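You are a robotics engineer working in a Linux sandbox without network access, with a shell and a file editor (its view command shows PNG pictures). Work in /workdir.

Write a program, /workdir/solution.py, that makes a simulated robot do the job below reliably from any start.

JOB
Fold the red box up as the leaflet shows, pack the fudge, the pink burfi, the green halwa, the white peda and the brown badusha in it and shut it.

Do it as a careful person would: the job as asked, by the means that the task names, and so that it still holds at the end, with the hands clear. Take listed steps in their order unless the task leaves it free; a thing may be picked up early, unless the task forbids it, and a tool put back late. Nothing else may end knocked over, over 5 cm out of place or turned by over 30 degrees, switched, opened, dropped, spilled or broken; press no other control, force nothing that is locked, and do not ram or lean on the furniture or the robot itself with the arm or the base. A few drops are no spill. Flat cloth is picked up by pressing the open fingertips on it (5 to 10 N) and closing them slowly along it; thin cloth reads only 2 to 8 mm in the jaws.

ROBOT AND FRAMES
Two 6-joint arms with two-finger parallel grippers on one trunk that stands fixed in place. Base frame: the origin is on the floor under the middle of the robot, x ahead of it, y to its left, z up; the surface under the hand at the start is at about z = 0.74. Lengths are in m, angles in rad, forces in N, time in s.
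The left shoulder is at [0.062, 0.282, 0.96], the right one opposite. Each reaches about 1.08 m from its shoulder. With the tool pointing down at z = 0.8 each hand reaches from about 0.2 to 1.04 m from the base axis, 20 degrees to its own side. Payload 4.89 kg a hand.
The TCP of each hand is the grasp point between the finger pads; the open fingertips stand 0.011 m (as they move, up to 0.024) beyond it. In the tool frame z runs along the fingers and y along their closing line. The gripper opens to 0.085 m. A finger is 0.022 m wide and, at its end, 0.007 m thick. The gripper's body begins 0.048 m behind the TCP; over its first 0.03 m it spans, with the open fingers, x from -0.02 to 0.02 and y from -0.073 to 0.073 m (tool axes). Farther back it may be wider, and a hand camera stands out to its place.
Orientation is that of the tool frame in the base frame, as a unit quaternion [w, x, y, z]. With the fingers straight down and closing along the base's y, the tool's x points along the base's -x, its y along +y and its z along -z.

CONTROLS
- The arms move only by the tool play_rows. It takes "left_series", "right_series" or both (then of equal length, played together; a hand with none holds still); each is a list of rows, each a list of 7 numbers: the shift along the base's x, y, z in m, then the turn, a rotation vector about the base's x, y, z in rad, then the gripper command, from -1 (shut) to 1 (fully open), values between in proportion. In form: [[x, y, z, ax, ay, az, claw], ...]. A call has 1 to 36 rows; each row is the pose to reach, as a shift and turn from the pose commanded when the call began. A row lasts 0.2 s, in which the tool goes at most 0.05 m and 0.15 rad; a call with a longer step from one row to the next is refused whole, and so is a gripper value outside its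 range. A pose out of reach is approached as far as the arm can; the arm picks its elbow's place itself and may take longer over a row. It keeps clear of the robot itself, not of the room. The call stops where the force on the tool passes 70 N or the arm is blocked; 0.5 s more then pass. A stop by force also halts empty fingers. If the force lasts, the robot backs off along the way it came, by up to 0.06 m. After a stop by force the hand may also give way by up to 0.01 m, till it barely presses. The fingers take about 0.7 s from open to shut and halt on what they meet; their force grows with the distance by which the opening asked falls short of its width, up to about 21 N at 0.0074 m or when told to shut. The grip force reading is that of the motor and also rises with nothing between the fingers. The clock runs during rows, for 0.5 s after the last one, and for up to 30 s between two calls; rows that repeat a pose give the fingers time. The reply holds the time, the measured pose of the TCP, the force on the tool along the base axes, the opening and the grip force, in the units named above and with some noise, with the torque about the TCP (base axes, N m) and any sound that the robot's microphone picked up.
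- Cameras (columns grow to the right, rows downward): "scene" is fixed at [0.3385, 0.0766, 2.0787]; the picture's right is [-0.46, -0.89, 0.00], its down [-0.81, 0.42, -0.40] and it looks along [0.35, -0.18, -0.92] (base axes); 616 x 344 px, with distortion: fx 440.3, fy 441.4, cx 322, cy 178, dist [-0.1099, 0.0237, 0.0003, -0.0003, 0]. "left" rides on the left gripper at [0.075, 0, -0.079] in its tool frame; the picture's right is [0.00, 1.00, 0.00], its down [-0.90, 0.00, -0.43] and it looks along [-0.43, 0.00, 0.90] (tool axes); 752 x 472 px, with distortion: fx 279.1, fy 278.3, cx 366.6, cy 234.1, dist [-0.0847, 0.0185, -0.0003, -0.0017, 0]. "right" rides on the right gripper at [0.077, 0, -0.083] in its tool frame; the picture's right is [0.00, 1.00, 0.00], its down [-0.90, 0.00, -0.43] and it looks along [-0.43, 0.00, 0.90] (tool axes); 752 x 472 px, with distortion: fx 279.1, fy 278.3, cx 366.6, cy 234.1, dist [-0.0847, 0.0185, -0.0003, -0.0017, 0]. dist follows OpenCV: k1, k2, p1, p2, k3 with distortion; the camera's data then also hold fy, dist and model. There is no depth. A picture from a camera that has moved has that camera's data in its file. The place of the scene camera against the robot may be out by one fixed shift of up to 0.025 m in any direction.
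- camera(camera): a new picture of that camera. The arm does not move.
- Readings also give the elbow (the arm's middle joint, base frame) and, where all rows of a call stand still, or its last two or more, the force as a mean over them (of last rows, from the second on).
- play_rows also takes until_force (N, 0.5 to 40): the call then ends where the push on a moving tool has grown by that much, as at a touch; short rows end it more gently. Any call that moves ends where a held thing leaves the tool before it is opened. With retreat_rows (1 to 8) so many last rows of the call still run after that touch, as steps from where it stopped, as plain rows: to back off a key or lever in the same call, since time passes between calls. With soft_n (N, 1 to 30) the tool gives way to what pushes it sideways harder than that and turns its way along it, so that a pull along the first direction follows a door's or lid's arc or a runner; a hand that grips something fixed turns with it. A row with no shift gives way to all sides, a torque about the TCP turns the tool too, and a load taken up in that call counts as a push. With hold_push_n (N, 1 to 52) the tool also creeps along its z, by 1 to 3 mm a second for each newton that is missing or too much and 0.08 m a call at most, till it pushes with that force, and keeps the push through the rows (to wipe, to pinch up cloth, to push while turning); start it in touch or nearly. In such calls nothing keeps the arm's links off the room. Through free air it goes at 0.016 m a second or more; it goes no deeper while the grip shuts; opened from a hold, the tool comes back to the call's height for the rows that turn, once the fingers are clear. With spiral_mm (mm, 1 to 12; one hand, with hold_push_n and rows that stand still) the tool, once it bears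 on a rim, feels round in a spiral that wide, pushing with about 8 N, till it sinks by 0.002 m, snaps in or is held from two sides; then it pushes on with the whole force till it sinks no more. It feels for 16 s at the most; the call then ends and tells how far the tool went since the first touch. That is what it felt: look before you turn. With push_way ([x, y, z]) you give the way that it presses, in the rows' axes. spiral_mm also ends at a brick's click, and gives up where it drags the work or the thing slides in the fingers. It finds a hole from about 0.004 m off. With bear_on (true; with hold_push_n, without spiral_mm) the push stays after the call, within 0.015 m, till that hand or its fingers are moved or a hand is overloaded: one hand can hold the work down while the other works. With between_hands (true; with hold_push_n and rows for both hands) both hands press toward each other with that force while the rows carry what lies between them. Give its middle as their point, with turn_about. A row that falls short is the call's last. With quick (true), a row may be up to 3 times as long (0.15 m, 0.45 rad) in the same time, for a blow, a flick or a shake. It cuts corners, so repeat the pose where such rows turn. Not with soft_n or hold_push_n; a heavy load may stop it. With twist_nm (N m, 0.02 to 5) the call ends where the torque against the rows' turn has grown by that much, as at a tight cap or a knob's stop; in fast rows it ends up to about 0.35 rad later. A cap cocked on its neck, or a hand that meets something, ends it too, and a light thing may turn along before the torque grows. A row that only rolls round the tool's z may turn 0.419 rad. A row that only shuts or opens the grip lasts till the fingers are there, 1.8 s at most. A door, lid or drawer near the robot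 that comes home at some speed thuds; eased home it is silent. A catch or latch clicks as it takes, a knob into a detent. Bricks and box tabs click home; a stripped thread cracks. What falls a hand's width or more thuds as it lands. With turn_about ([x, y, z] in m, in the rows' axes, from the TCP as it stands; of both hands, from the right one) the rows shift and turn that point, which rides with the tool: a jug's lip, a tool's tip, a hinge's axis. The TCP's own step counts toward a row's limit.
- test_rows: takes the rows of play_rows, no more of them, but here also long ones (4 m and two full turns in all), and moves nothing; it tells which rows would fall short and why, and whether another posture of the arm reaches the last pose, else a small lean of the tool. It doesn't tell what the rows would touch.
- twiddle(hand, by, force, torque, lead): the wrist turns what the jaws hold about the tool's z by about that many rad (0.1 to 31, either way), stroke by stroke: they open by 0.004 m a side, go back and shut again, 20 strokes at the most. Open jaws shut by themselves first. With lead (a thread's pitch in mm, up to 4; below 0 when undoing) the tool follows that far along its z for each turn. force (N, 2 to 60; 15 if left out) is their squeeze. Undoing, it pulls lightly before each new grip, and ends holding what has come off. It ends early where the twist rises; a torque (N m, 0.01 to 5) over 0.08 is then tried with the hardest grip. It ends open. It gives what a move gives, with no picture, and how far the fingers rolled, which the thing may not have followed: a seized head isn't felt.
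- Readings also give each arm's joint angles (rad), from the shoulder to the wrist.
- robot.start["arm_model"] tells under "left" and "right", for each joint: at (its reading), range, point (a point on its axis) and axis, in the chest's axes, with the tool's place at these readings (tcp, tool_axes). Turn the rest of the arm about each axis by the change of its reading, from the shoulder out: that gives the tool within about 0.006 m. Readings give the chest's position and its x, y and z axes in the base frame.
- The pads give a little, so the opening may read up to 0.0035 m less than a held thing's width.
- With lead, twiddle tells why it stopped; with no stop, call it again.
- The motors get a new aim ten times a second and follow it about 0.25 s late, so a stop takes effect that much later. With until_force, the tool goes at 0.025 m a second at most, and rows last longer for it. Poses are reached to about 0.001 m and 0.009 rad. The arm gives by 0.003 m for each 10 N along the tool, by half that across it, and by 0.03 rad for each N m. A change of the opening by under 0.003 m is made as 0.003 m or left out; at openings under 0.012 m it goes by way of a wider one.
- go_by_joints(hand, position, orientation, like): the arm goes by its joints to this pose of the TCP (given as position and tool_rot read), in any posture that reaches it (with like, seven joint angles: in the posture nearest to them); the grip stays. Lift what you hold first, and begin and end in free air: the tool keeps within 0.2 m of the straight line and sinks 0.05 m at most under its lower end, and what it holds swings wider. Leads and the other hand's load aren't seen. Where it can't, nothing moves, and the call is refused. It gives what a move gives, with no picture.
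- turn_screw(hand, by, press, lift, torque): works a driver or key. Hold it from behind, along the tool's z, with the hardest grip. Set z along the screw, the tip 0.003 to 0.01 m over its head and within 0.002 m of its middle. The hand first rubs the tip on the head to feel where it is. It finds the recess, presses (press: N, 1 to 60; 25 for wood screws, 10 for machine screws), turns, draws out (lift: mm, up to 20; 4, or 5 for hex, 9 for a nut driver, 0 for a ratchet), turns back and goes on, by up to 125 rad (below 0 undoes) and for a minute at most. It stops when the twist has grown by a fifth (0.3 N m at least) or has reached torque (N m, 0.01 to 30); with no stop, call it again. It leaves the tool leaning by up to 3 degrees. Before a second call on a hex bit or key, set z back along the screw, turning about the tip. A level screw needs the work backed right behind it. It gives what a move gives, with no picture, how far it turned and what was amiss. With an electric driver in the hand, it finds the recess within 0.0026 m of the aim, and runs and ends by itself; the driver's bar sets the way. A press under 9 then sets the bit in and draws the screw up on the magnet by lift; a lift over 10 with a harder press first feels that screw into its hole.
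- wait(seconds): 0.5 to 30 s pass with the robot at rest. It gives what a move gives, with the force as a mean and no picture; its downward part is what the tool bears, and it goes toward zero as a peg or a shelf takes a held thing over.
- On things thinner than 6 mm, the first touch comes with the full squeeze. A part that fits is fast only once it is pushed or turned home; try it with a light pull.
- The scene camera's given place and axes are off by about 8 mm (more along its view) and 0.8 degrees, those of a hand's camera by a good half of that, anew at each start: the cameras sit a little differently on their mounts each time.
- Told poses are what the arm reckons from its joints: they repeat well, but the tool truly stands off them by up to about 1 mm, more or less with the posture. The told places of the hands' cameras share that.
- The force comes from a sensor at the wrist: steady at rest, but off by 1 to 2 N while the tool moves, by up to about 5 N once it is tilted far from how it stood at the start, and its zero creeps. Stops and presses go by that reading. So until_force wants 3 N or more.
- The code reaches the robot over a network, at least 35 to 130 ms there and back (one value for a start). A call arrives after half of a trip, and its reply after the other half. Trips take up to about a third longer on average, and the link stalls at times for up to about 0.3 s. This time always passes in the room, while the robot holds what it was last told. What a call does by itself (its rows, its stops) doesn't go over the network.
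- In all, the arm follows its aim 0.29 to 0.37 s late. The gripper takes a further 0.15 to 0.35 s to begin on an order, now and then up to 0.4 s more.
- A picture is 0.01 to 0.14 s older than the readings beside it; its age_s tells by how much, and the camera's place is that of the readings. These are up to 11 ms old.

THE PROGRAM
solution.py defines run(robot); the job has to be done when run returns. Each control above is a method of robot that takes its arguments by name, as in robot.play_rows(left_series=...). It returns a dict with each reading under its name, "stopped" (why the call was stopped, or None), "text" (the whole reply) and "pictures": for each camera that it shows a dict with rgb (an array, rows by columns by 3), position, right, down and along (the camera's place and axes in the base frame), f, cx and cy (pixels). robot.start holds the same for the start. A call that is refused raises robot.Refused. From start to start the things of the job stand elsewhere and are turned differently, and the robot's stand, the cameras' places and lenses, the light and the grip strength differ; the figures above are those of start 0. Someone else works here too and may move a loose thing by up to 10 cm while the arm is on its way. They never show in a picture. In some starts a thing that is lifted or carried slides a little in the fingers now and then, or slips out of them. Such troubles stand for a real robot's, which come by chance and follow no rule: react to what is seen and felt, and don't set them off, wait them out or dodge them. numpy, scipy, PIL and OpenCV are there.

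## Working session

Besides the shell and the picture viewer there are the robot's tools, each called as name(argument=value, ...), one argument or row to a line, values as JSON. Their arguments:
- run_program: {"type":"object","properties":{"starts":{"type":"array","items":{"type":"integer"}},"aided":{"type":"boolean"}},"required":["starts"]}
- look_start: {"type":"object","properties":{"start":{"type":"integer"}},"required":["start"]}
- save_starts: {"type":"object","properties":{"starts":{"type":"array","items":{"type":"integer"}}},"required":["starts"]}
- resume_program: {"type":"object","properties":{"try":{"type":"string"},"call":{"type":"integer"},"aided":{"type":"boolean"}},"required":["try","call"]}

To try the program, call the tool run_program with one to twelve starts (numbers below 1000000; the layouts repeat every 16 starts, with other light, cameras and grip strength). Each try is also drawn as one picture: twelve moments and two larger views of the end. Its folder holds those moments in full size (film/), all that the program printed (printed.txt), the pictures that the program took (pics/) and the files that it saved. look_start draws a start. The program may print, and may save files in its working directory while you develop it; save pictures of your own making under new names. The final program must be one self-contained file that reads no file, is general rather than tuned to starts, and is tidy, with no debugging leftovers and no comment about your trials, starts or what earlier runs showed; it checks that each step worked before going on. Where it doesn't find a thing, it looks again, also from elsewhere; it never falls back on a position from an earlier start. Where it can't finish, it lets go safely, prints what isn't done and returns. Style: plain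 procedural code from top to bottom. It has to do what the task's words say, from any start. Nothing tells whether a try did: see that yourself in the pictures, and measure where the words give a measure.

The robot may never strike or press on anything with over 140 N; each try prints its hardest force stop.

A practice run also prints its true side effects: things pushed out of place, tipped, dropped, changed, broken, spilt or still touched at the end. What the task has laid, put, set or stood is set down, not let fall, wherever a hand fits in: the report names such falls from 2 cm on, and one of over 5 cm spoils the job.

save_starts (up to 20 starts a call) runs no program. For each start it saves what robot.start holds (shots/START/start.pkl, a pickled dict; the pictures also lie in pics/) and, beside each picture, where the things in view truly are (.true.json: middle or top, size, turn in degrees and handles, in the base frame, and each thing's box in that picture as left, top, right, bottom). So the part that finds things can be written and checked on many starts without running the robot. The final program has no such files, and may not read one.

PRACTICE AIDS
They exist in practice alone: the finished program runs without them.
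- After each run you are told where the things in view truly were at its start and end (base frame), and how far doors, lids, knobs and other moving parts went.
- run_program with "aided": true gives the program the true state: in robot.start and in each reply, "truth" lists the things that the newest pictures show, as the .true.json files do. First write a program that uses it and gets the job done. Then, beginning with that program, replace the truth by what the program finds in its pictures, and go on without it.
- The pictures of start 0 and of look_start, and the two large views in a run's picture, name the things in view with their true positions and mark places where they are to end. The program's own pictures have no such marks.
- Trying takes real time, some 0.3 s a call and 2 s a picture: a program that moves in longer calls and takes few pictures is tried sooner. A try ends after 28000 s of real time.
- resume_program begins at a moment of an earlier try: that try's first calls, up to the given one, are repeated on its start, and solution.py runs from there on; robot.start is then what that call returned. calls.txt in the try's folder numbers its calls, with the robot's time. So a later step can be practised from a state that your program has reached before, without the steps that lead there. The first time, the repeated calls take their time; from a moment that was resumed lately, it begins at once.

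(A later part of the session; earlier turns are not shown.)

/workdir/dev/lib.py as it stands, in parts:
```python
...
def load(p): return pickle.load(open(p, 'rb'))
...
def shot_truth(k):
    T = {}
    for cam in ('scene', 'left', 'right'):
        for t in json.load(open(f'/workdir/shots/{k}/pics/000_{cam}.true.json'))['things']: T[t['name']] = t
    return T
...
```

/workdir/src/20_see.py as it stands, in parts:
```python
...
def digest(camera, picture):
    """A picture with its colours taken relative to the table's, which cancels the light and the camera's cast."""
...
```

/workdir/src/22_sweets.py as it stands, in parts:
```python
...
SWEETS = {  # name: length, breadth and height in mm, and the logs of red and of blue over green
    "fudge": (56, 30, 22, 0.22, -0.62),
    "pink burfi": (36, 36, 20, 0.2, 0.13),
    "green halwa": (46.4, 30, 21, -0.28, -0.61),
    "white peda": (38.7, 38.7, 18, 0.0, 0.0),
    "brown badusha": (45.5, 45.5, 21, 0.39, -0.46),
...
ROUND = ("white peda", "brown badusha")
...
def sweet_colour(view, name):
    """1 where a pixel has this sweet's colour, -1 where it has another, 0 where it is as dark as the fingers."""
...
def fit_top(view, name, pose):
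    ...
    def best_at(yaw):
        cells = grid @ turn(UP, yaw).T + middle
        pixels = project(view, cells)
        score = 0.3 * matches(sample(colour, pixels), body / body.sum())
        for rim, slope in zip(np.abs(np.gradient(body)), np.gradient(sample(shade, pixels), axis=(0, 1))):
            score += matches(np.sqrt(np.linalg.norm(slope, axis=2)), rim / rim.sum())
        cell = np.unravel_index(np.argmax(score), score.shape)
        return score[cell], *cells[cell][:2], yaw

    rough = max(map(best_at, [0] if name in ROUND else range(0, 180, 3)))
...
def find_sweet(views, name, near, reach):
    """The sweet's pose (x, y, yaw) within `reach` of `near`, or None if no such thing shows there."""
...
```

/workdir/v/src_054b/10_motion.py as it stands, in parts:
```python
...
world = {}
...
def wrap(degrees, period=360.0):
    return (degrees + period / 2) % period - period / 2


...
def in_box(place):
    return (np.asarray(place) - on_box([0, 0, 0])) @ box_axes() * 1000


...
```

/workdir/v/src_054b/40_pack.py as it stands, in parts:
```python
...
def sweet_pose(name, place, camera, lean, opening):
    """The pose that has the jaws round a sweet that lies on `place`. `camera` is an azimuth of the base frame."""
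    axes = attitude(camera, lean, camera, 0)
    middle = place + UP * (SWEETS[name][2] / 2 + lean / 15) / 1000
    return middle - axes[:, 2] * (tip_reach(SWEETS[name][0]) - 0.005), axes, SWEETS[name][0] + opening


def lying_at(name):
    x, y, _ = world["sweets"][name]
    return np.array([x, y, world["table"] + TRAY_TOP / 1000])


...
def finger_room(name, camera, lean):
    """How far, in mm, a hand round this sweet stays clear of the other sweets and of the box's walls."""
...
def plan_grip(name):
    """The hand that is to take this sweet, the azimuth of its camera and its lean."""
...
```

```bash
cd /workdir; ./lg s 055; n=$(grep -n "^STEP 21" runs/055_start31/log.txt | cut -d: -f1); ./lg 055_start31 $n | head -70; grep -E "SWEET" runs/055_start31/log.txt | head
```

```text
== /workdir/runs/055_start26
233 t373 set_jaws<click_front l(-77.5 -3.9 13.0) F(-1.0 -0.0 1.1) w40.0 g0.0 IW=98 WT=82 LS=89 RS=89 heard: click, click
The box is folded, packed and shut.
== /workdir/runs/055_start27
251 t405 set_jaws<click_front l(-78.7 -4.6 13.5) F(1.2 -1.4 0.1) w40.3 g0.1 IW=98 WT=81 LS=89 RS=89 heard: click, click
The box is folded, packed and shut.
== /workdir/runs/055_start28
  !! TROUBLE the far side did not come up
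257 t421 set_jaws<click_front l(-77.9 -3.4 13.9) F(-0.3 0.3 0.4) w39.9 g0.0 IW=98 WT=83 LS=89 RS=89 heard: click, click
  !! TROUBLE the pink burfi is not in its place in the box
443 t738 stand_back<stand_back l(51.0 -1.2 194.3) F(0.0 0.4 0.2) w42.9 g0.1 r(302.8 -42.7 240.1) F(0.3 -0.4 -0.1) left hand out of reach, approached as far as the arm can: row 6 (row 6: joint 3 at its
The box is folded, packed and shut.
== /workdir/runs/055_start29
206 t339 set_jaws<click_front l(-78.0 -4.4 14.2) F(0.5 0.0 -0.9) w40.0 g0.0 IW=97 WT=82 LS=89 RS=89 heard: click, click
The box is folded, packed and shut.
== /workdir/runs/055_start30
236 t370 set_jaws<click_front l(-78.8 -5.9 13.2) F(-0.1 1.2 -0.8) w40.0 g0.0 IW=98 WT=82 LS=89 RS=89 heard: click, click
The box is folded, packed and shut.
== /workdir/runs/055_start31
235 t374 set_jaws<click_front l(-79.1 -5.7 13.4) F(-0.6 -0.1 -0.5) w40.0 g0.1 IW=97 WT=82 LS=89 RS=89 heard: click, click
434 t706 hover_over<pack_sweet l(-265.2 193.9 80.8) F(-0.3 0.1 -0.1) w58.8 g0.0 left hand out of reach, approached as far as the arm can: row 12 (row 12: joint 6 at its end (1 is at the shoulder); sho
449 t731 hover_over<pack_sweet l(-267.0 195.1 80.3) F(-0.2 0.1 0.1) w58.4 g0.0 left hand out of reach, approached as far as the arm can: row 14 (row 14: joint 6 at its end (1 is at the shoulder); shor
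  !! TROUBLE the green halwa does not lie still
  !! TROUBLE the fingers met something beside the white peda
  !! TROUBLE the fingers met something beside the white peda
  !! TROUBLE the fingers met something beside the white peda
  !! FAILED the fingers met something beside the white peda
  !! TROUBLE the fingers met something beside the white peda
Stopped, since the fingers met something beside the white peda. Not done: packing the white peda, packing the brown badusha, shutting the lid.
STEP 21 pack_sweet white peda call 496 cpu 46
497 t794 hover_over<pack_sweet l(-326.2 200.4 61.6) F(-0.1 0.4 0.1) w50.8 g0.0 
  SWEET  peda err(0.3 0.9 y0) at(-323 206 13 t0) 
500 t795 pack_sweet<persist l(-323.7 205.1 61.7) F(-0.2 0.6 0.4) w50.8 g0.0 
501 t798 pack_sweet<persist l(-323.1 205.9 15.4) F(-0.6 0.3 1.8) w50.8 g0.0 STOP 11 (left hand): touch
  !! TROUBLE the fingers met something beside the white peda
502 t801 stand_back<stand_back l(-323.6 205.7 244.2) F(-0.8 0.2 0.1) w50.8 g0.1 r(298.6 -39.7 240.1) F(-0.4 -0.2 0.1) 
503 t802 stand_back<stand_back l(-213.8 90.9 356.0) F(-0.6 0.5 0.0) r(220.1 -5.6 355.7) F(-0.3 -0.6 -0.1) 
  LOOK n720 s0.008 err(-0.5 -0.0 y-0.0) IW 96/88 BW 34/33 LID 0/1 FLAP 45/48 RW 86/90 LW 90/91 RS 86/90 LS 87/90 RBE 114/91 LBE 97/91 
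507 t806 park<hover_over r(300.1 -40.6 240.1) F(-0.2 -0.2 0.3) box=(-0 -0 1 y-0 t0) 
508 t808 hover_over<pack_sweet l(-323.3 207.7 61.9) F(0.0 0.2 0.5) w50.4 g0.1 
  SWEET  peda err(-0.2 0.4 y0) at(-322 208 13 t0) 
511 t810 pack_sweet<persist l(-322.1 207.4 61.7) F(-0.2 0.0 0.5) w50.4 g0.0 
512 t813 pack_sweet<persist l(-322.2 207.2 15.0) F(0.0 0.1 1.5) w50.4 g0.0 STOP 11 (left hand): touch
  !! TROUBLE the fingers met something beside the white peda
513 t816 stand_back<stand_back l(-322.3 207.5 243.5) F(-0.3 -0.2 0.6) w50.4 g0.1 r(299.8 -40.5 239.9) F(-0.4 0.1 0.4) 
514 t817 stand_back<stand_back l(-212.5 93.1 356.4) F(-0.5 0.4 0.8) r(220.6 -6.0 356.0) F(-0.4 -0.3 0.1) 
  LOOK n718 s0.006 err(-0.4 0.1 y-0.0) IW 96/88 BW 34/33 LID 0/1 FLAP 45/48 RW 88/90 LW 90/91 RS 86/90 LS 87/90 RBE 116/91 LBE 97/91 
518 t821 park<hover_over r(299.8 -40.7 240.2) F(-0.5 -0.3 0.6) box=(-0 0 1 y-0 t0) 
519 t824 hover_over<pack_sweet l(-322.6 207.9 62.4) F(-0.3 0.5 0.2) w50.4 g0.0 
  SWEET  peda err(-0.7 -0.1 y0) at(-321 208 13 t0) 
522 t825 pack_sweet<persist l(-321.4 207.6 62.4) F(-0.4 -0.1 0.8) w50.4 g0.0 
523 t828 pack_sweet<persist l(-321.2 208.1 14.5) F(0.1 0.3 1.1) w50.4 g0.1 STOP 11 (left hand): touch
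  !! TROUBLE the fingers met something beside the white peda
524 t831 stand_back<stand_back l(-321.7 208.0 244.4) F(-0.3 0.4 0.5) w50.4 g0.1 r(299.3 -40.6 240.2) F(-0.2 -0.2 0.4) 
525 t833 stand_back<stand_back l(-212.8 92.2 356.1) F(-1.1 0.1 0.6) r(220.3 -6.0 356.0) F(-0.1 -0.2 0.1) 
  LOOK n725 s0.005 err(-0.4 0.1 y-0.1) IW 96/88 BW 33/33 LID 0/1 FLAP 45/48 RW 88/90 LW 90/91 RS 87/90 LS 87/90 RBE 121/91 LBE 96/91 
529 t836 park<hover_over r(299.2 -41.1 240.2) F(-0.3 0.2 0.3) 
530 t839 hover_over<pack_sweet l(-322.1 207.1 61.6) F(-0.4 0.2 1.1) w50.4 g0.0 
  SWEET  peda err(0.3 0.9 y0) at(-321 208 13 t0) 
533 t840 pack_sweet<persist l(-322.2 208.5 62.2) F(-0.2 0.0 0.7) w50.4 g0.0 
534 t843 pack_sweet<persist l(-322.5 208.3 15.4) F(0.0 0.3 1.8) w50.4 g0.0 STOP 11 (left hand): touch
  !! FAILED the fingers met something beside the white peda
  !! TROUBLE the fingers met something beside the white peda
535 t846 stand_back<stand_back l(-322.8 208.3 243.8) F(-0.6 0.3 0.8) w50.4 g0.0 r(299.2 -41.2 240.2) F(-0.2 0.2 0.1) 
536 t848 stand_back<stand_back l(-212.6 93.0 355.9) F(-0.4 0.7 0.1) r(220.8 -5.7 355.8) F(0.1 -0.1 0.0) 
  SWEET fudge err(0.4 -0.5 y0) at(-162 156 15 t0) 
  SWEET fudge err(-0.2 0.9 y0) at(-162 156 15 t0) 
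  SWEET fudge err(-0.9 -1.0 y0) at(1 -2 14 t0) 
  SWEET burfi err(-0.0 -0.2 y-1) at(-216 170 14 t0) 
  SWEET burfi err(-0.9 0.9 y0) at(53 0 13 t0) 
  SWEET halwa err(-1.2 -1.0 y-0) at(-266 195 14 t0) 
  SWEET halwa err(-0.8 1.0 y-0) at(-266 195 14 t0) 
  SWEET green halwa NONE 
  SWEET halwa err(-0.4 -2.2 y0) at(-266 195 14 t0) 
  SWEET halwa err(-0.8 1.0 y-0) at(-266 195 14 t0) 
```

```bash
cd /workdir && a=$(grep -n "^STEP 18" runs/055_start31/log.txt | cut -d: -f1); n=$(grep -n "^STEP 21" runs/055_start31/log.txt | cut -d: -f1); sed -n "$a,${n}p" runs/055_start31/log.txt | grep -v -E "SQ|set_jaws" | cut -c1-260; echo; grep -h -E "pack_sweet<persist" runs/05[45]_*/log.txt | grep -E "STOP" | cut -c1-120; sed -n '500,502p' runs/055_start31/calls.txt | cut -c1-600
```

```text
STEP 18 pack_sweet fudge call 351 cpu 34
352 t596 hover_over<pack_sweet l(-147.6 139.0 66.0) F(-0.1 0.4 1.1) w68.0 g0.1 
  SWEET fudge err(0.4 -0.5 y0) at(-162 156 15 t0) 
355 t602 hover_over<pack_sweet l(-161.7 156.8 65.8) F(0.0 0.0 0.1) w68.0 g0.1 
  SWEET fudge err(-0.2 0.9 y0) at(-162 156 15 t0) 
358 t604 pack_sweet<persist l(-163.2 156.5 65.8) F(0.1 0.4 0.1) w68.0 g0.0 
359 t606 pack_sweet<persist l(-163.0 156.5 13.4) F(0.2 0.8 0.7) w68.0 g0.0 
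375 t628 pack_sweet<persist l(1.1 -1.5 75.1) F(-0.2 0.5 0.5) w55.5 g0.5 
380 t0 take<look CAM right BW=33 
  LOOK n559 s0.010 err(0.0 -0.4 y0.0) IW 96/88 
382 t633 set_down<pack_sweet l(0.8 -1.6 35.4) F(-0.1 0.3 -0.2) w55.5 g1.2 box=(0 -0 1 y0 t0) 
383 t637 set_down<pack_sweet l(0.9 -1.6 10.8) F(-0.2 0.4 0.2) w55.5 g1.1 
385 t640 set_down<pack_sweet l(1.1 -1.5 81.7) F(-0.4 0.4 0.0) w63.3 g0.1 
  SWEET fudge err(-0.9 -1.0 y0) at(1 -2 14 t0) 
STEP 19 pack_sweet pink burfi call 388 cpu 37
389 t644 hover_over<pack_sweet l(-223.9 170.9 62.3) F(0.2 0.6 -0.2) w48.4 g0.1 
  SWEET burfi err(-0.0 -0.2 y-1) at(-216 170 14 t0) 
392 t646 pack_sweet<persist l(-215.4 169.6 61.5) F(-0.3 0.4 0.6) w48.4 g0.0 
393 t649 pack_sweet<persist l(-215.8 169.9 11.2) F(-0.2 0.8 0.4) w48.4 g0.1 
414 t678 pack_sweet<persist l(51.7 0.1 72.2) F(-0.8 0.4 -0.2) w36.0 g3.1 
  LOOK n453 s0.017 err(0.4 -0.4 y-0.1) IW 96/88 
421 t684 set_down<pack_sweet l(51.9 0.4 32.2) F(-0.7 0.5 0.3) w36.0 g2.7 box=(0 -0 1 y-0 t0) 
422 t687 set_down<pack_sweet l(51.8 0.1 10.7) F(-0.4 0.4 0.1) w36.0 g3.1 
424 t690 set_down<pack_sweet l(52.4 0.8 78.2) F(-0.3 0.0 0.0) w42.8 g0.0 
  SWEET burfi err(-0.9 0.9 y0) at(53 0 13 t0) 
STEP 20 pack_sweet green halwa call 427 cpu 39
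428 t696 hover_over<pack_sweet l(-257.6 190.1 63.6) F(-0.4 0.1 0.5) w58.8 g0.0 
  SWEET halwa err(-1.2 -1.0 y-0) at(-266 195 14 t0) 
431 t702 hover_over<pack_sweet l(-265.3 194.5 64.2) F(-0.8 0.7 0.5) w58.8 g0.0 
  SWEET halwa err(-0.8 1.0 y-0) at(-266 195 14 t0) 
434 t706 hover_over<pack_sweet l(-265.2 193.9 80.8) F(-0.3 0.1 -0.1) w58.8 g0.0 left hand out of reach, approached as far as the arm can: row 12 (row 12: joint 6 at its end (1 is at the shoulder); short by 0.001 m and 0.105 rad)
  SWEET green halwa NONE 
437 t708 stand_back<stand_back l(-265.0 194.2 245.3) F(-0.3 0.5 0.2) w58.8 g0.1 r(303.2 -38.9 240.1) F(-0.3 0.3 0.5) 
438 t714 stand_back<stand_back l(-211.7 92.6 356.0) F(-0.4 0.1 0.7) r(221.5 -5.9 356.1) F(-0.2 -0.4 -0.1) 
  SWEET halwa err(-0.4 -2.2 y0) at(-266 195 14 t0) 
442 t716 park<hover_over r(299.2 -40.2 240.5) F(-0.1 -0.3 0.4) 
443 t720 hover_over<pack_sweet l(-264.5 194.7 63.2) F(-0.4 0.3 0.7) w58.4 g0.1 
  SWEET halwa err(-0.8 1.0 y-0) at(-266 195 14 t0) 
446 t727 hover_over<pack_sweet l(-267.3 194.6 63.4) F(0.1 0.1 -0.2) w58.4 g0.1 
  SWEET halwa err(-0.2 -1.2 y-0) at(-266 195 14 t0) 
449 t731 hover_over<pack_sweet l(-267.0 195.1 80.3) F(-0.2 0.1 0.1) w58.4 g0.0 left hand out of reach, approached as far as the arm can: row 14 (row 14: joint 6 at its end (1 is at the shoulder); short by 0.001 m and 0.052 rad)
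  SWEET green halwa NONE 
452 t734 stand_back<stand_back l(-267.3 194.8 245.8) F(-0.0 0.6 0.1) w58.4 g0.0 r(299.4 -40.2 240.3) F(-0.5 0.1 0.2) 
453 t739 stand_back<stand_back l(-211.0 92.4 356.7) F(-0.5 0.5 -0.2) r(221.8 -5.9 355.8) F(-0.2 -0.4 0.1) 
  SWEET halwa err(-0.3 -1.2 y-2) at(-266 195 14 t0) 
  !! TROUBLE the green halwa does not lie still
457 t741 stand_back<stand_back l(-211.0 92.3 356.5) F(-0.5 0.7 0.0) r(221.7 -5.9 355.8) F(-0.2 -0.3 0.0) 
458 t742 stand_back<stand_back l(-211.0 92.3 356.5) F(-0.6 0.6 -0.1) r(221.7 -5.9 355.8) F(-0.2 -0.3 -0.1) 
  LOOK n708 s0.008 err(-0.2 0.0 y-0.0) IW 96/88 BW 33/33 LID 1/1 FLAP 44/48 RW 87/90 LW 90/91 RS 86/90 LS 87/90 RBE 105/91 LBE 94/91 
462 t745 park<hover_over r(299.6 -40.1 240.1) F(-0.6 0.3 0.0) box=(-0 0 1 y-0 t0) 
463 t748 hover_over<pack_sweet l(-265.7 194.1 63.3) F(0.0 0.2 0.8) w58.8 g0.0 
  SWEET halwa err(-0.3 -1.1 y-2) at(-267 195 14 t0) 
466 t750 pack_sweet<persist l(-265.7 194.4 63.7) F(0.1 0.2 0.7) w58.8 g0.1 
467 t753 pack_sweet<persist l(-265.8 194.1 11.8) F(-0.4 0.3 0.3) w58.8 g0.1 
483 t777 pack_sweet<persist l(-46.7 -0.1 73.1) F(-0.3 0.5 0.4) w46.4 g2.7 
  LOOK n502 s0.039 err(-1.2 -1.0 y0.2) IW 96/88 RBE 105/91 
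490 t783 set_down<pack_sweet l(-47.1 -0.0 33.2) F(-0.2 0.2 0.5) w46.4 g2.3 box=(-1 -1 1 y0 t0) 
491 t787 set_down<pack_sweet l(-47.4 -0.5 10.4) F(0.1 0.3 -0.1) w46.4 g2.1 
493 t790 set_down<pack_sweet l(-47.2 -0.1 79.4) F(-0.1 0.2 -0.3) w54.0 g0.0 
  SWEET halwa err(-0.9 0.9 y0) at(-45 -0 13 t0) 
STEP 21 pack_sweet white peda call 496 cpu 46

501 t798 pack_sweet<persist l(-323.1 205.9 15.4) F(-0.6 0.3 1.8) w50.8 g0.0 STOP 11 (left hand): touch
512 t813 pack_sweet<persist l(-322.2 207.2 15.0) F(0.0 0.1 1.5) w50.4 g0.0 STOP 11 (left hand): touch
523 t828 pack_sweet<persist l(-321.2 208.1 14.5) F(0.1 0.3 1.1) w50.4 g0.1 STOP 11 (left hand): touch
534 t843 pack_sweet<persist l(-322.5 208.3 15.4) F(0.0 0.3 1.8) w50.4 g0.0 STOP 11 (left hand): touch
500 794.8 s play_rows
501 797.9 s play_rows
502 800.6 s play_rows
```

```bash
cd /workdir && cat dev/lib.py; ls runs/055_start31 | head -5; ls runs/055_start31/pics | tail -12; python3 - <<'E'
import pickle,glob,numpy as np
exec(''.join(open(f).read() for f in sorted(glob.glob('/workdir/src/*.py'))))
for n in (499,510,521,532):
    world.update(pickle.load(open('/workdir/runs/055_start31/w%03d.pkl'%n,'rb')))
    p=plan_grip('white peda'); print(p, finger_room('white peda',*p[1:]), world['sweets']['white peda'], in_box(sweet_pose('white peda',lying_at('white peda'),p[1],p[2],12)[0]))
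import json
for t in json.load(open(glob.glob('/workdir/shots/15/pics/*scene.true.json')[0])):
    if 'box' not in t['name']: print(t)
E
```

```text
import glob, pickle, json, time, sys
exec(''.join(open(f).read() for f in sorted(glob.glob('/workdir/src/*.py'))))
np.set_printoptions(suppress=True, precision=2, linewidth=220)
def load(p): return pickle.load(open(p, 'rb'))
def reset():
    world.clear(); world.update(table=TABLE_Z, white={}, mounts={c: np.zeros(6) for c in ('left', 'right', 'scene')}, bends={n: 0.0 for n in PANELS}, heard="", locked=["base"])
def shot_truth(k):
    T = {}
    for cam in ('scene', 'left', 'right'):
        for t in json.load(open(f'/workdir/shots/{k}/pics/000_{cam}.true.json'))['things']: T[t['name']] = t
    return T
def pose_of(t): return (t['centre'][0], t['centre'][1], wrap(t['yaw'] + 90))
def overlay(view, box, bends, scale=1, marks=True):
    im = np.clip(view['tint'][:, :, ::-1] * 200, 0, 255).astype(np.uint8)
    im = cv2.resize(im, None, fx=scale, fy=scale, interpolation=cv2.INTER_CUBIC)
    fr = panel_frames(box, bends)
    for n in PANELS:
        for p in project(view, on_face(fr[n], RIMS[n][0], view['place'])):
            if np.abs(p).max() < 3000: cv2.circle(im, tuple(((p + .5) * scale - .5).round().astype(int).tolist()), 0 if scale < 2 else 1, (255, 255, 0), -1)
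    if marks:
        for p in edge_marks(view, fr, 4)[2]: cv2.circle(im, tuple(((p + .5) * scale - .5).round().astype(int).tolist()), 1, (255, 0, 0), -1)
    return im
c003.pkl
c004.pkl
c005.pkl
c007.pkl
c008.pkl
552_scene.json
552_scene.png
557_left.json
557_left.png
558_right.json
558_right.png
559_scene.json
559_scene.png
562_left.json
562_left.png
563_scene.json
563_scene.png
('left', np.float64(165.0), 0) 31.80693022750672 (np.float64(0.9052995169017546), np.float64(0.2898519387513018), 0.0) [-323.88570507  205.98519758   30.02088889]
('left', np.float64(165.0), 0) 32.41930266320238 (np.float64(0.9047995169017546), np.float64(0.2893519387513019), 0.0) [-321.90359833  207.68453533   30.02088889]
('left', np.float64(165.0), 0) 33.031675098898056 (np.float64(0.9042995169017547), np.float64(0.288851938751302), 0.0) [-321.28067818  207.45174165   30.02088889]
('left', np.float64(165.0), 0) 31.806930227506335 (np.float64(0.9052995169017548), np.float64(0.2898519387513021), 0.0) [-322.08246284  208.60294189   30.02088889]Traceback (most recent call last):
  File "<stdin>", line 8, in <module>
TypeError: string indices must be integers, not 'str'
```

```bash
cd /workdir && python3 - <<'E'
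exec(open('/workdir/dev/lib.py').read())
for k,t in shot_truth(15).items():
    if 'box' not in k: print({a:b for a,b in t.items() if a in('name','centre','size','yaw')})
c=load('runs/055_start31/c498.pkl'); d=load('runs/055_start31/c504.pkl')
im=np.hstack([np.asarray(c['pic']['rgb']),np.asarray(d['pic']['rgb'])])[:,:,::-1]
cv2.imwrite('v/a.png',im)
E
```

```text
{'name': 'fudge', 'centre': [0.869, 0.125, 0.755], 'size': [0.056, 0.03, 0.022], 'yaw': -11.0}
{'name': 'pink burfi', 'centre': [0.877, 0.181, 0.754], 'size': [0.036, 0.036, 0.02], 'yaw': -18.0}
{'name': 'green halwa', 'centre': [0.897, 0.234, 0.754], 'size': [0.046, 0.03, 0.021], 'yaw': -12.0}
{'name': 'white peda', 'centre': [0.905, 0.289, 0.753], 'size': [0.039, 0.039, 0.018], 'yaw': -14.0}
{'name': 'brown badusha', 'centre': [0.925, 0.342, 0.754], 'size': [0.046, 0.046, 0.021], 'yaw': -14.0}
```

View /workdir/v/a.png

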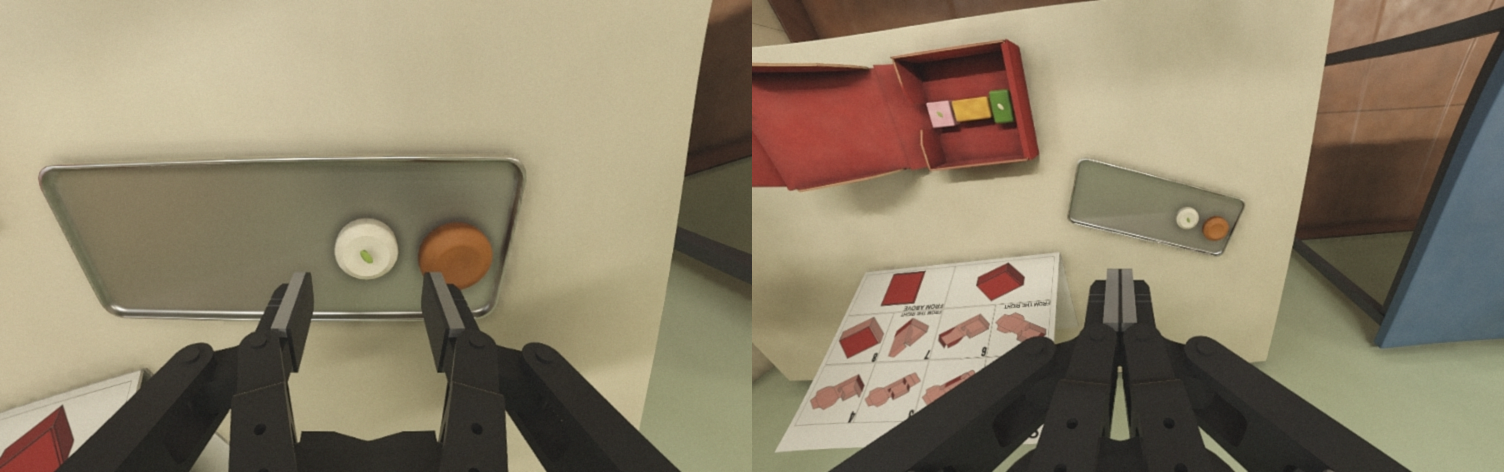

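```bash
cd /workdir && python3 - <<'E'
exec(open('/workdir/dev/lib.py').read())
import os
for run in sorted(glob.glob('runs/05[45]_*')):
    k=int(run.split('start')[1]); T=shot_truth(k%16); last=None
    for f in sorted(glob.glob(run+'/w*.pkl')):
        w=load(f)
        if w.get('step',0)>17: break
        s={n:tuple(np.round((np.array(p[:2])-T[n]['centre'][:2])*1000).astype(int).tolist()) for n,p in w['sweets'].items() if n in T}
        if s!=last: print(run[5:],f[-7:-4],{n[-5:]:v for n,v in s.items()}); last=s
E
```

```text
054_start19 005 {'fudge': (4, 7), 'burfi': (4, 7), 'halwa': (4, 6), ' peda': (5, 5), 'dusha': (4, 5)}
054_start19 238 {'fudge': (1, 1), 'burfi': (1, 0), 'halwa': (1, 1), ' peda': (4, 3), 'dusha': (-21, -19)}
054_start21 005 {'fudge': (-3, 4), 'burfi': (-2, 3), 'halwa': (-2, 3), ' peda': (-3, 4), 'dusha': (-3, 5)}
054_start21 211 {'fudge': (3, 2), 'burfi': (3, 3), 'halwa': (-2, -4), ' peda': (6, 5), 'dusha': (-9, -13)}
054_start22 005 {'fudge': (0, 2), 'burfi': (1, 2), 'halwa': (0, 3), ' peda': (1, 4), 'dusha': (2, 4)}
054_start22 243 {'fudge': (6, 3), 'burfi': (0, 0), 'halwa': (-4, -5), ' peda': (-39, -49), 'dusha': (-1, -6)}
054_start23 005 {'fudge': (-2, 3), 'burfi': (-1, 3), 'halwa': (-1, 2), ' peda': (0, 3), 'dusha': (0, 3)}
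054_start23 245 {'fudge': (1, 5), 'burfi': (3, 5), 'halwa': (5, 4), ' peda': (-46, -21), 'dusha': (5, 4)}
054_start24 005 {'fudge': (-2, 6), 'burfi': (-2, 6), 'halwa': (-1, 5), ' peda': (-1, 5), 'dusha': (-1, 5)}
054_start24 210 {'fudge': (0, 3), 'burfi': (0, 2), 'halwa': (0, 2), ' peda': (-28, 50), 'dusha': (-4, -23)}
054_start25 005 {'fudge': (0, 1), 'burfi': (1, 0), 'halwa': (1, 1), ' peda': (1, -1), 'dusha': (2, 0)}
054_start25 239 {'fudge': (2, 3), 'burfi': (-11, -12), 'halwa': (-10, -12), ' peda': (4, 3), 'dusha': (3, 3)}
055_start26 005 {'fudge': (1, 4), 'burfi': (2, 3), 'halwa': (1, 2), ' peda': (0, 3), 'dusha': (0, 2)}
055_start26 243 {'fudge': (0, 8), 'burfi': (1, 8), 'halwa': (-4, 4), ' peda': (4, 9), 'dusha': (10, 20)}
055_start27 005 {'fudge': (-6, 5), 'burfi': (-7, 5), 'halwa': (-6, 5), ' peda': (-4, 5), 'dusha': (-5, 4)}
055_start27 261 {'fudge': (-2, 2), 'burfi': (-3, 2), 'halwa': (-14, -25), ' peda': (5, 10), 'dusha': (-14, -12)}
055_start28 005 {'fudge': (3, 5), 'burfi': (3, 5), 'halwa': (2, 4), ' peda': (3, 4), 'dusha': (2, 4)}
055_start28 267 {'fudge': (0, 4), 'burfi': (1, 4), 'halwa': (-1, 2), ' peda': (3, 4), 'dusha': (-1, 2)}
055_start29 005 {'fudge': (2, 6), 'burfi': (2, 5), 'halwa': (2, 4), ' peda': (1, 5), 'dusha': (1, 5)}
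055_start29 216 {'fudge': (-1, -1), 'burfi': (-2, -2), 'halwa': (1, -5), ' peda': (1, 5), 'dusha': (-2, -6)}
055_start30 005 {'fudge': (-3, 3), 'burfi': (-2, 3), 'halwa': (0, 3), ' peda': (-1, 4), 'dusha': (-2, 2)}
055_start30 246 {'fudge': (-1, 2), 'burfi': (0, 2), 'halwa': (1, 0), ' peda': (-1, 4), 'dusha': (0, -2)}
055_start31 005 {'fudge': (-5, 2), 'burfi': (-5, 1), 'halwa': (-5, 1), ' peda': (-5, 3), 'dusha': (-5, 2)}
055_start31 245 {'fudge': (-16, -17), 'burfi': (0, 7), 'halwa': (-4, -9), ' peda': (-5, 3), 'dusha': (18, 33)}
```

```bash
cd /workdir && python3 - <<'E'
def sub(f, a, b):
    f = 'src/' + f; s = open(f).read(); assert s.count(a) == 1, (f, a, s.count(a)); open(f, 'w').write(s.replace(a, b))
sub('22_sweets.py', '''        cell = np.unravel_index(np.argmax(score), score.shape)
        return score[cell], *cells[cell][:2], yaw
''', '''        cell = np.unravel_index(np.argmax(score * (np.linalg.norm(grid, axis=2) < 0.011)), score.shape)
        return score[cell], *cells[cell][:2], yaw
''')
E
cat > v/t20.py <<'E'
# errors of all unpacked sweets at every hover / overlook
exec(open('/workdir/dev/lib.py').read())
import os, re
from multiprocessing import Pool
def one(run):
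    k=int(run.split('start')[1]); T=shot_truth(k%16); out=[]
    ws=sorted(glob.glob(run+'/w*.pkl'))
    for f in sorted(glob.glob(run+'/c*.pkl')):
        n=int(f[-7:-4])
        if n<300: continue
        c=load(f)
        if 'hover_over' not in c['by'][:3] or 'search_table' in c['by'] or c['pic']['rgb'].shape[1]<700: continue
        w=load([x for x in ws if int(x[-7:-4])<=n][-1]); world.clear(); world.update(w)
        cam='left' if np.linalg.norm(np.array(c['pic']['position'])-c['reply']['left_position'])<.15 else 'right'
        views=[digest(cam,c['pic']),digest('scene',load(run+'/c%03d.pkl'%(n+1))['pic'])]
        names=list(SWEETS)[w['step']-18:]; line=run[5:]+' %d '%n
        for name in names:
            if name not in T: continue
            p=find_sweet(views,name,np.array(T[name]['centre'][:2]),.14)
            line+=name[-5:]+(' NONE ' if p is None else ' %.0f/%.0f '%(np.linalg.norm(np.array(p[:2])-T[name]['centre'][:2])*1000, 0 if name in ROUND else wrap(p[2]-T[name]['yaw'],90)))
        out.append(line)
    return out
if __name__=='__main__':
    for o in Pool(4).map(one,sorted(glob.glob('runs/'+sys.argv[1]))): print('\n'.join(o))
E
python3 v/t20.py '05[45]_*'
```

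```text
054_start19 352 fudge 1/0 burfi 1/0 halwa 1/-0  peda 1/0 dusha 0/0 
054_start19 391 burfi 1/0 halwa 1/1  peda 1/0 dusha 1/0 
054_start19 425 halwa 1/0  peda 1/0 dusha 1/0 
054_start19 464  peda 1/0 dusha 1/0 
054_start19 508 dusha 0/0 
054_start19 511 dusha 0/0 
054_start21 325 fudge 1/-0 burfi 1/0 halwa NONE  peda NONE dusha 2/0 
054_start21 359 burfi 1/-1 halwa 0/-0  peda NONE dusha 2/0 
054_start21 393 halwa 1/-1  peda 1/0 dusha 1/0 
054_start21 396 halwa 0/0  peda 1/0 dusha 0/0 
054_start21 435  peda 1/0 dusha 1/0 
054_start21 474 dusha 0/0 
054_start21 477 dusha 1/0 
054_start22 356 fudge 1/0 burfi 1/-0 halwa 2/-1  peda 1/0 dusha 3/0 
054_start22 390 burfi 1/0 halwa 2/-0  peda 1/0 dusha 4/0 
054_start22 429 halwa 2/1  peda 1/0 dusha 1/0 
054_start22 468  peda NONE dusha 1/0 
054_start22 477  peda 1/0 dusha 0/0 
054_start22 521 dusha 1/0 
054_start23 359 fudge 1/0 burfi 13/0 halwa 0/-1  peda 1/0 dusha 8/0 
054_start23 393 burfi 0/0 halwa 1/-2  peda 1/0 dusha 4/0 
054_start23 432 halwa 1/-1  peda 1/0 dusha 2/0 
054_start23 471  peda NONE dusha NONE 
054_start23 480  peda 1/0 dusha 1/0 
054_start23 524 dusha 1/0 
054_start24 323 fudge 1/-0 burfi 1/-0 halwa 1/-1  peda 2/0 dusha 2/0 
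054_start24 362 burfi 0/-1 halwa 1/0  peda 1/0 dusha 3/0 
054_start24 396 halwa 2/-0  peda 1/0 dusha 1/0 
054_start24 435  peda NONE dusha 1/0 
054_start24 444  peda 1/0 dusha NONE 
054_start24 478 dusha 0/0 
054_start24 481 dusha 0/0 
054_start25 351 fudge 2/0 burfi 0/-0 halwa 0/-1  peda 2/0 dusha 2/0 
054_start25 390 burfi 1/0 halwa 2/3  peda NONE dusha 2/0 
054_start25 393 burfi 2/-1 halwa 1/0  peda 1/0 dusha 4/0 
054_start25 427 halwa 2/0  peda NONE dusha 1/0 
054_start25 430 halwa 1/1  peda 1/0 dusha 1/0 
054_start25 469  peda 1/0 dusha 1/0 
054_start25 513 dusha 1/0 
055_start26 352 fudge 2/0 burfi 2/0 halwa 9/-1  peda NONE dusha 4/0 
055_start26 386 burfi 1/0 halwa 3/-2  peda NONE dusha 4/0 
055_start26 425 halwa 1/0  peda 1/0 dusha 2/0 
055_start26 464  peda 1/0 dusha 1/0 
055_start26 498 dusha 1/0 
055_start26 501 dusha 1/0 
055_start27 369 fudge 2/-0 burfi 2/0 halwa 1/0  peda 1/0 dusha 3/0 
055_start27 413 burfi 2/0 halwa 2/0  peda 1/0 dusha 4/0 
055_start27 452 halwa 1/0  peda NONE dusha 2/0 
055_start27 455 halwa 2/2  peda 1/0 dusha 2/0 
055_start27 499  peda 2/0 dusha 1/0 
055_start27 538 dusha 1/0 
055_start27 541 dusha 2/0 
055_start28 376 fudge 1/0 burfi 1/0 halwa 3/2  peda NONE dusha 2/0 
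055_start28 410 burfi 0/0 halwa 2/2  peda NONE dusha 2/0 
055_start28 450 burfi NONE halwa 3/2  peda NONE dusha NONE 
055_start28 453 halwa 2/0  peda 1/0 dusha 0/0 
055_start28 497  peda 2/0 dusha 1/0 
055_start28 531 dusha 1/0 
055_start29 328 fudge 1/-0 burfi 1/0 halwa 3/2  peda NONE dusha 3/0 
055_start29 362 burfi 0/-0 halwa 2/-0  peda NONE dusha 3/0 
055_start29 396 halwa 2/0  peda 1/0 dusha 1/0 
055_start29 435  peda 1/0 dusha 0/0 
055_start29 469 dusha 1/0 
055_start30 355 fudge 1/0 burfi 1/-0 halwa 10/0  peda NONE dusha 2/0 
055_start30 394 burfi 2/-0 halwa 1/0  peda NONE dusha NONE 
055_start30 428 halwa 1/0  peda 1/0 dusha 1/0 
055_start30 467  peda 1/0 dusha 1/0 
055_start30 470  peda 1/0 dusha 1/0 
055_start30 509 dusha 1/0 
055_start31 353 fudge 1/0 burfi 3/-10 halwa 8/-11  peda NONE dusha 22/0 
055_start31 356 fudge 1/0 burfi 1/-0 halwa 7/2  peda NONE dusha NONE 
055_start31 390 burfi 0/-1 halwa 2/-2  peda NONE dusha NONE 
055_start31 429 halwa 2/-0  peda 1/0 dusha 1/0 
055_start31 432 halwa 1/-0  peda 1/0 dusha 1/0 
055_start31 435 halwa NONE  peda 1/0 dusha 1/0 
055_start31 444 halwa 1/-0  peda 1/0 dusha 1/0 
055_start31 447 halwa 1/-0  peda 1/0 dusha 0/0 
055_start31 450 halwa NONE  peda 1/0 dusha 1/0 
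055_start31 464 halwa 1/-2  peda 1/0 dusha 1/0 
055_start31 498  peda 1/0 dusha 1/0 
055_start31 509  peda 1/0 dusha 1/0 
055_start31 520  peda 1/0 dusha 1/0 
055_start31 531  peda 1/0 dusha 1/0 
```

```bash
cd /workdir && grep -n -B8 -A14 "pink burfi is not" runs/055_start28/log.txt | cut -c1-200; grep -B14 -A3 "far side did not" runs/055_start28/log.txt | cut -c1-160; cat v/sw.py
```

```text
343-429 t723 pack_sweet<persist l(52.3 0.3 71.3) F(-0.6 0.2 0.2) w36.0 g1.5 
344-  SQ 35.1>36.0/2.0
345-  LOOK n473 s0.027 err(0.2 0.4 y0.2) WT 84/92 IW 96/87 
346-436 t729 set_down<pack_sweet l(52.0 0.2 31.0) F(0.1 0.4 0.7) w36.0 g2.1 
347-437 t732 set_down<pack_sweet l(52.0 0.3 9.7) F(-0.2 0.3 0.5) w36.0 g2.4 
348-438 t734 set_jaws<set_down l(52.0 0.2 10.4) F(-0.1 0.3 0.9) w42.9 g0.0 
349-439 t736 set_down<pack_sweet l(52.0 0.2 76.6) F(-0.3 0.3 0.2) w42.9 g0.1 
350-  SWEET pink burfi NONE 
351:  !! TROUBLE the pink burfi is not in its place in the box
352-443 t738 stand_back<stand_back l(51.0 -1.2 194.3) F(0.0 0.4 0.2) w42.9 g0.1 r(302.8 -42.7 240.1) F(0.3 -0.4 -0.1) left hand out of reach, approached as far as the arm can: row 6 (row 6: joint 3 at
353-444 t741 stand_back<stand_back l(-219.8 8.6 356.0) F(0.2 0.4 -0.2) r(218.2 -65.4 356.3) F(0.5 -0.5 -0.3) 
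354-  LOOK n828 s0.009 err(0.0 0.5 y0.3) WT 84/92 IW 96/87 BW 33/34 LID 0/-1 FLAP 47/51 RW 115/90 LW 89/90 RS 89/90 LS 87/90 RBE 94/91 LBE 85/92 
355-448 t745 park<hover_over r(300.3 -39.5 239.8) F(0.8 0.6 -0.1) box=(0 1 1 y0 t0) 
356-449 t748 hover_over<pack_sweet l(51.9 0.2 61.3) F(0.2 0.7 0.8) w48.3 g0.0 
357-  SWEET burfi err(-1.0 -0.9 y-0) at(51 1 13 t0) 
358-STEP 20 pack_sweet green halwa call 451 cpu 42
359-452 t754 hover_over<pack_sweet l(-284.7 37.7 63.4) F(0.2 0.8 1.1) w58.5 g0.1 
360-  SWEET halwa err(-1.1 -1.2 y0) at(-282 39 14 t0) 
361-455 t756 pack_sweet<persist l(-280.8 37.7 63.1) F(-0.6 0.0 0.7) w58.5 g0.0 
362-456 t759 pack_sweet<persist l(-280.7 37.9 11.8) F(-0.6 0.5 0.9) w58.5 g0.1 
363-457 t760 set_jaws<grip_lightly l(-280.7 37.9 10.6) F(-0.3 0.4 1.0) w52.5 g0.1 
364-458 t762 set_jaws<grip_lightly l(-280.7 37.9 9.6) F(-0.4 0.3 0.7) w47.1 g0.0 
365-  SQ 47.2>47.1/0.0
  LOOK n607 s0.010 err(-1.2 0.7 y-0.1) 
96 t126 travel<reach_for l(-49.8 0.4 13.8) F(0.0 1.2 0.6) 
97 t128 feel<hold l(-49.8 0.4 7.6) F(1.1 1.4 2.2) box=(-1 1 1 y-0 t0) STOP 9 (left hand): touch
98 t130 bear_down<hold l(-49.8 0.5 5.9) F(-5.8 -8.3 42.9) 
99 t132 bear_down<hold l(-49.9 0.5 6.0) F(1.5 0.6 45.3) box=(-1 2 1 y-0 t0) 
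  LOOK n546 s0.005 err(-1.4 1.9 y-0.1) 
103 t138 travel<raise_edge r(9.4 137.8 6.1) F(-0.0 -0.4 0.3) 
104 t139 feel<raise_edge r(9.7 138.1 -0.1) F(-0.1 -0.7 0.2) STOP 6 (right hand): touch
105 t141 feel<raise_edge r(10.0 134.7 0.5) F(0.5 1.0 -1.0) STOP 5 (right hand): touch
106 t143 raise_edge<fold_side r(9.7 126.8 2.7) F(1.0 4.5 6.7) 
107 t144 raise_edge<fold_side r(10.1 158.6 0.1) F(0.8 -3.6 5.0) 
108 t148 travel<over_fold r(55.1 148.6 3.5) F(-0.1 -0.4 0.0) 
109 t149 travel<over_fold r(54.9 147.8 5.5) F(-0.3 0.2 -0.2) 
110 t154 feel<over_fold r(54.9 123.4 5.8) F(0.2 -0.7 -0.2) 
  !! TROUBLE the far side did not come up
111 t157 stand_back<stand_back l(-52.0 -2.0 215.3) F(0.5 1.6 -0.1) r(54.7 123.7 238.9) F(0.0 0.0 -1.0) box=(-3 -1 2 y-0 t0) 
112 t160 stand_back<stand_back l(-435.7 4.1 356.3) F(0.2 0.3 -0.2) r(3.9 -65.5 356.0) F(0.3 0.7 -0.4) 
  LOOK n780 s0.002 err(-0.6 1.1 y-0.3) RS 73/76 LS -1/0 RFE -14/-14 RBE -13/-14 
exec(open('/workdir/dev/lib.py').read())
# sw.py RUN name n.. : crops of the hand and scene pictures used by find_sweets (world saved at call n)
d=glob.glob('/workdir/runs/'+sys.argv[1])[0]; name=sys.argv[2]; rows=[]
for n in map(int,sys.argv[3:]):
    world.clear(); world.update(load(d+'/w%03d.pkl'%n)); row=[]
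    for k in (n-1,n):
        c=load(d+'/c%03d.pkl'%k); cam='scene' if c['pic']['rgb'].shape[1]<700 else min(HANDS,key=lambda h:np.linalg.norm(world[h][0]-c['pic']['position']))
        v=digest(cam,c['pic']); p=world['sweets'][name]; foot=sweet_outline(name,p[2])+[p[0],p[1],.744]
        px=project(v,foot+UP*SWEETS[name][2]/1000); m=px.mean(0); h=25 if cam=='scene' else 100; s=150/h
        M=np.array([[s,0,150-m[0]*s],[0,s,150-m[1]*s]])
        for im in (np.clip(v['tint'][:,:,::-1]*200,0,255).astype(np.uint8), cv2.cvtColor(np.uint8(sweet_colour(v,name)*127+127),cv2.COLOR_GRAY2BGR)):
            o=cv2.warpAffine(im,M,(300,300)); cv2.polylines(o,[np.int32((px-m)*s+150)],True,(255,0,0)); row.append(o)
    rows.append(np.hstack(row))
cv2.imwrite('/workdir/v/a.png',np.vstack(rows))
```

```bash
cd /workdir && python3 v/sw.py 055_start31 "green halwa" 436 && cp v/a.png v/b.png && python3 - <<'E'
exec(open('/workdir/dev/lib.py').read())
rows=[]
for run,wn,cn,name in (('055_start28',442,440,'pink burfi'),('055_start31',436,435,'green halwa'),('054_start24',445,444,'brown badusha')):
    world.clear(); world.update(load('runs/%s/w%03d.pkl'%(run,wn)))
    v=digest('left',load('runs/%s/c%03d.pkl'%(run,cn))['pic'])
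    rows.append(np.hstack([np.clip(v['tint'][:,:,::-1]*200,0,255).astype(np.uint8), cv2.cvtColor(np.uint8(sweet_colour(v,name)*127+127),cv2.COLOR_GRAY2BGR)])[60:400])
    print(world['white']['left'])
cv2.imwrite('v/a.png',np.vstack(rows))
E
```

```text
[193.1  159.68 142.86]
[209.23 197.88 167.19]
[206.94 190.94 159.98]
```

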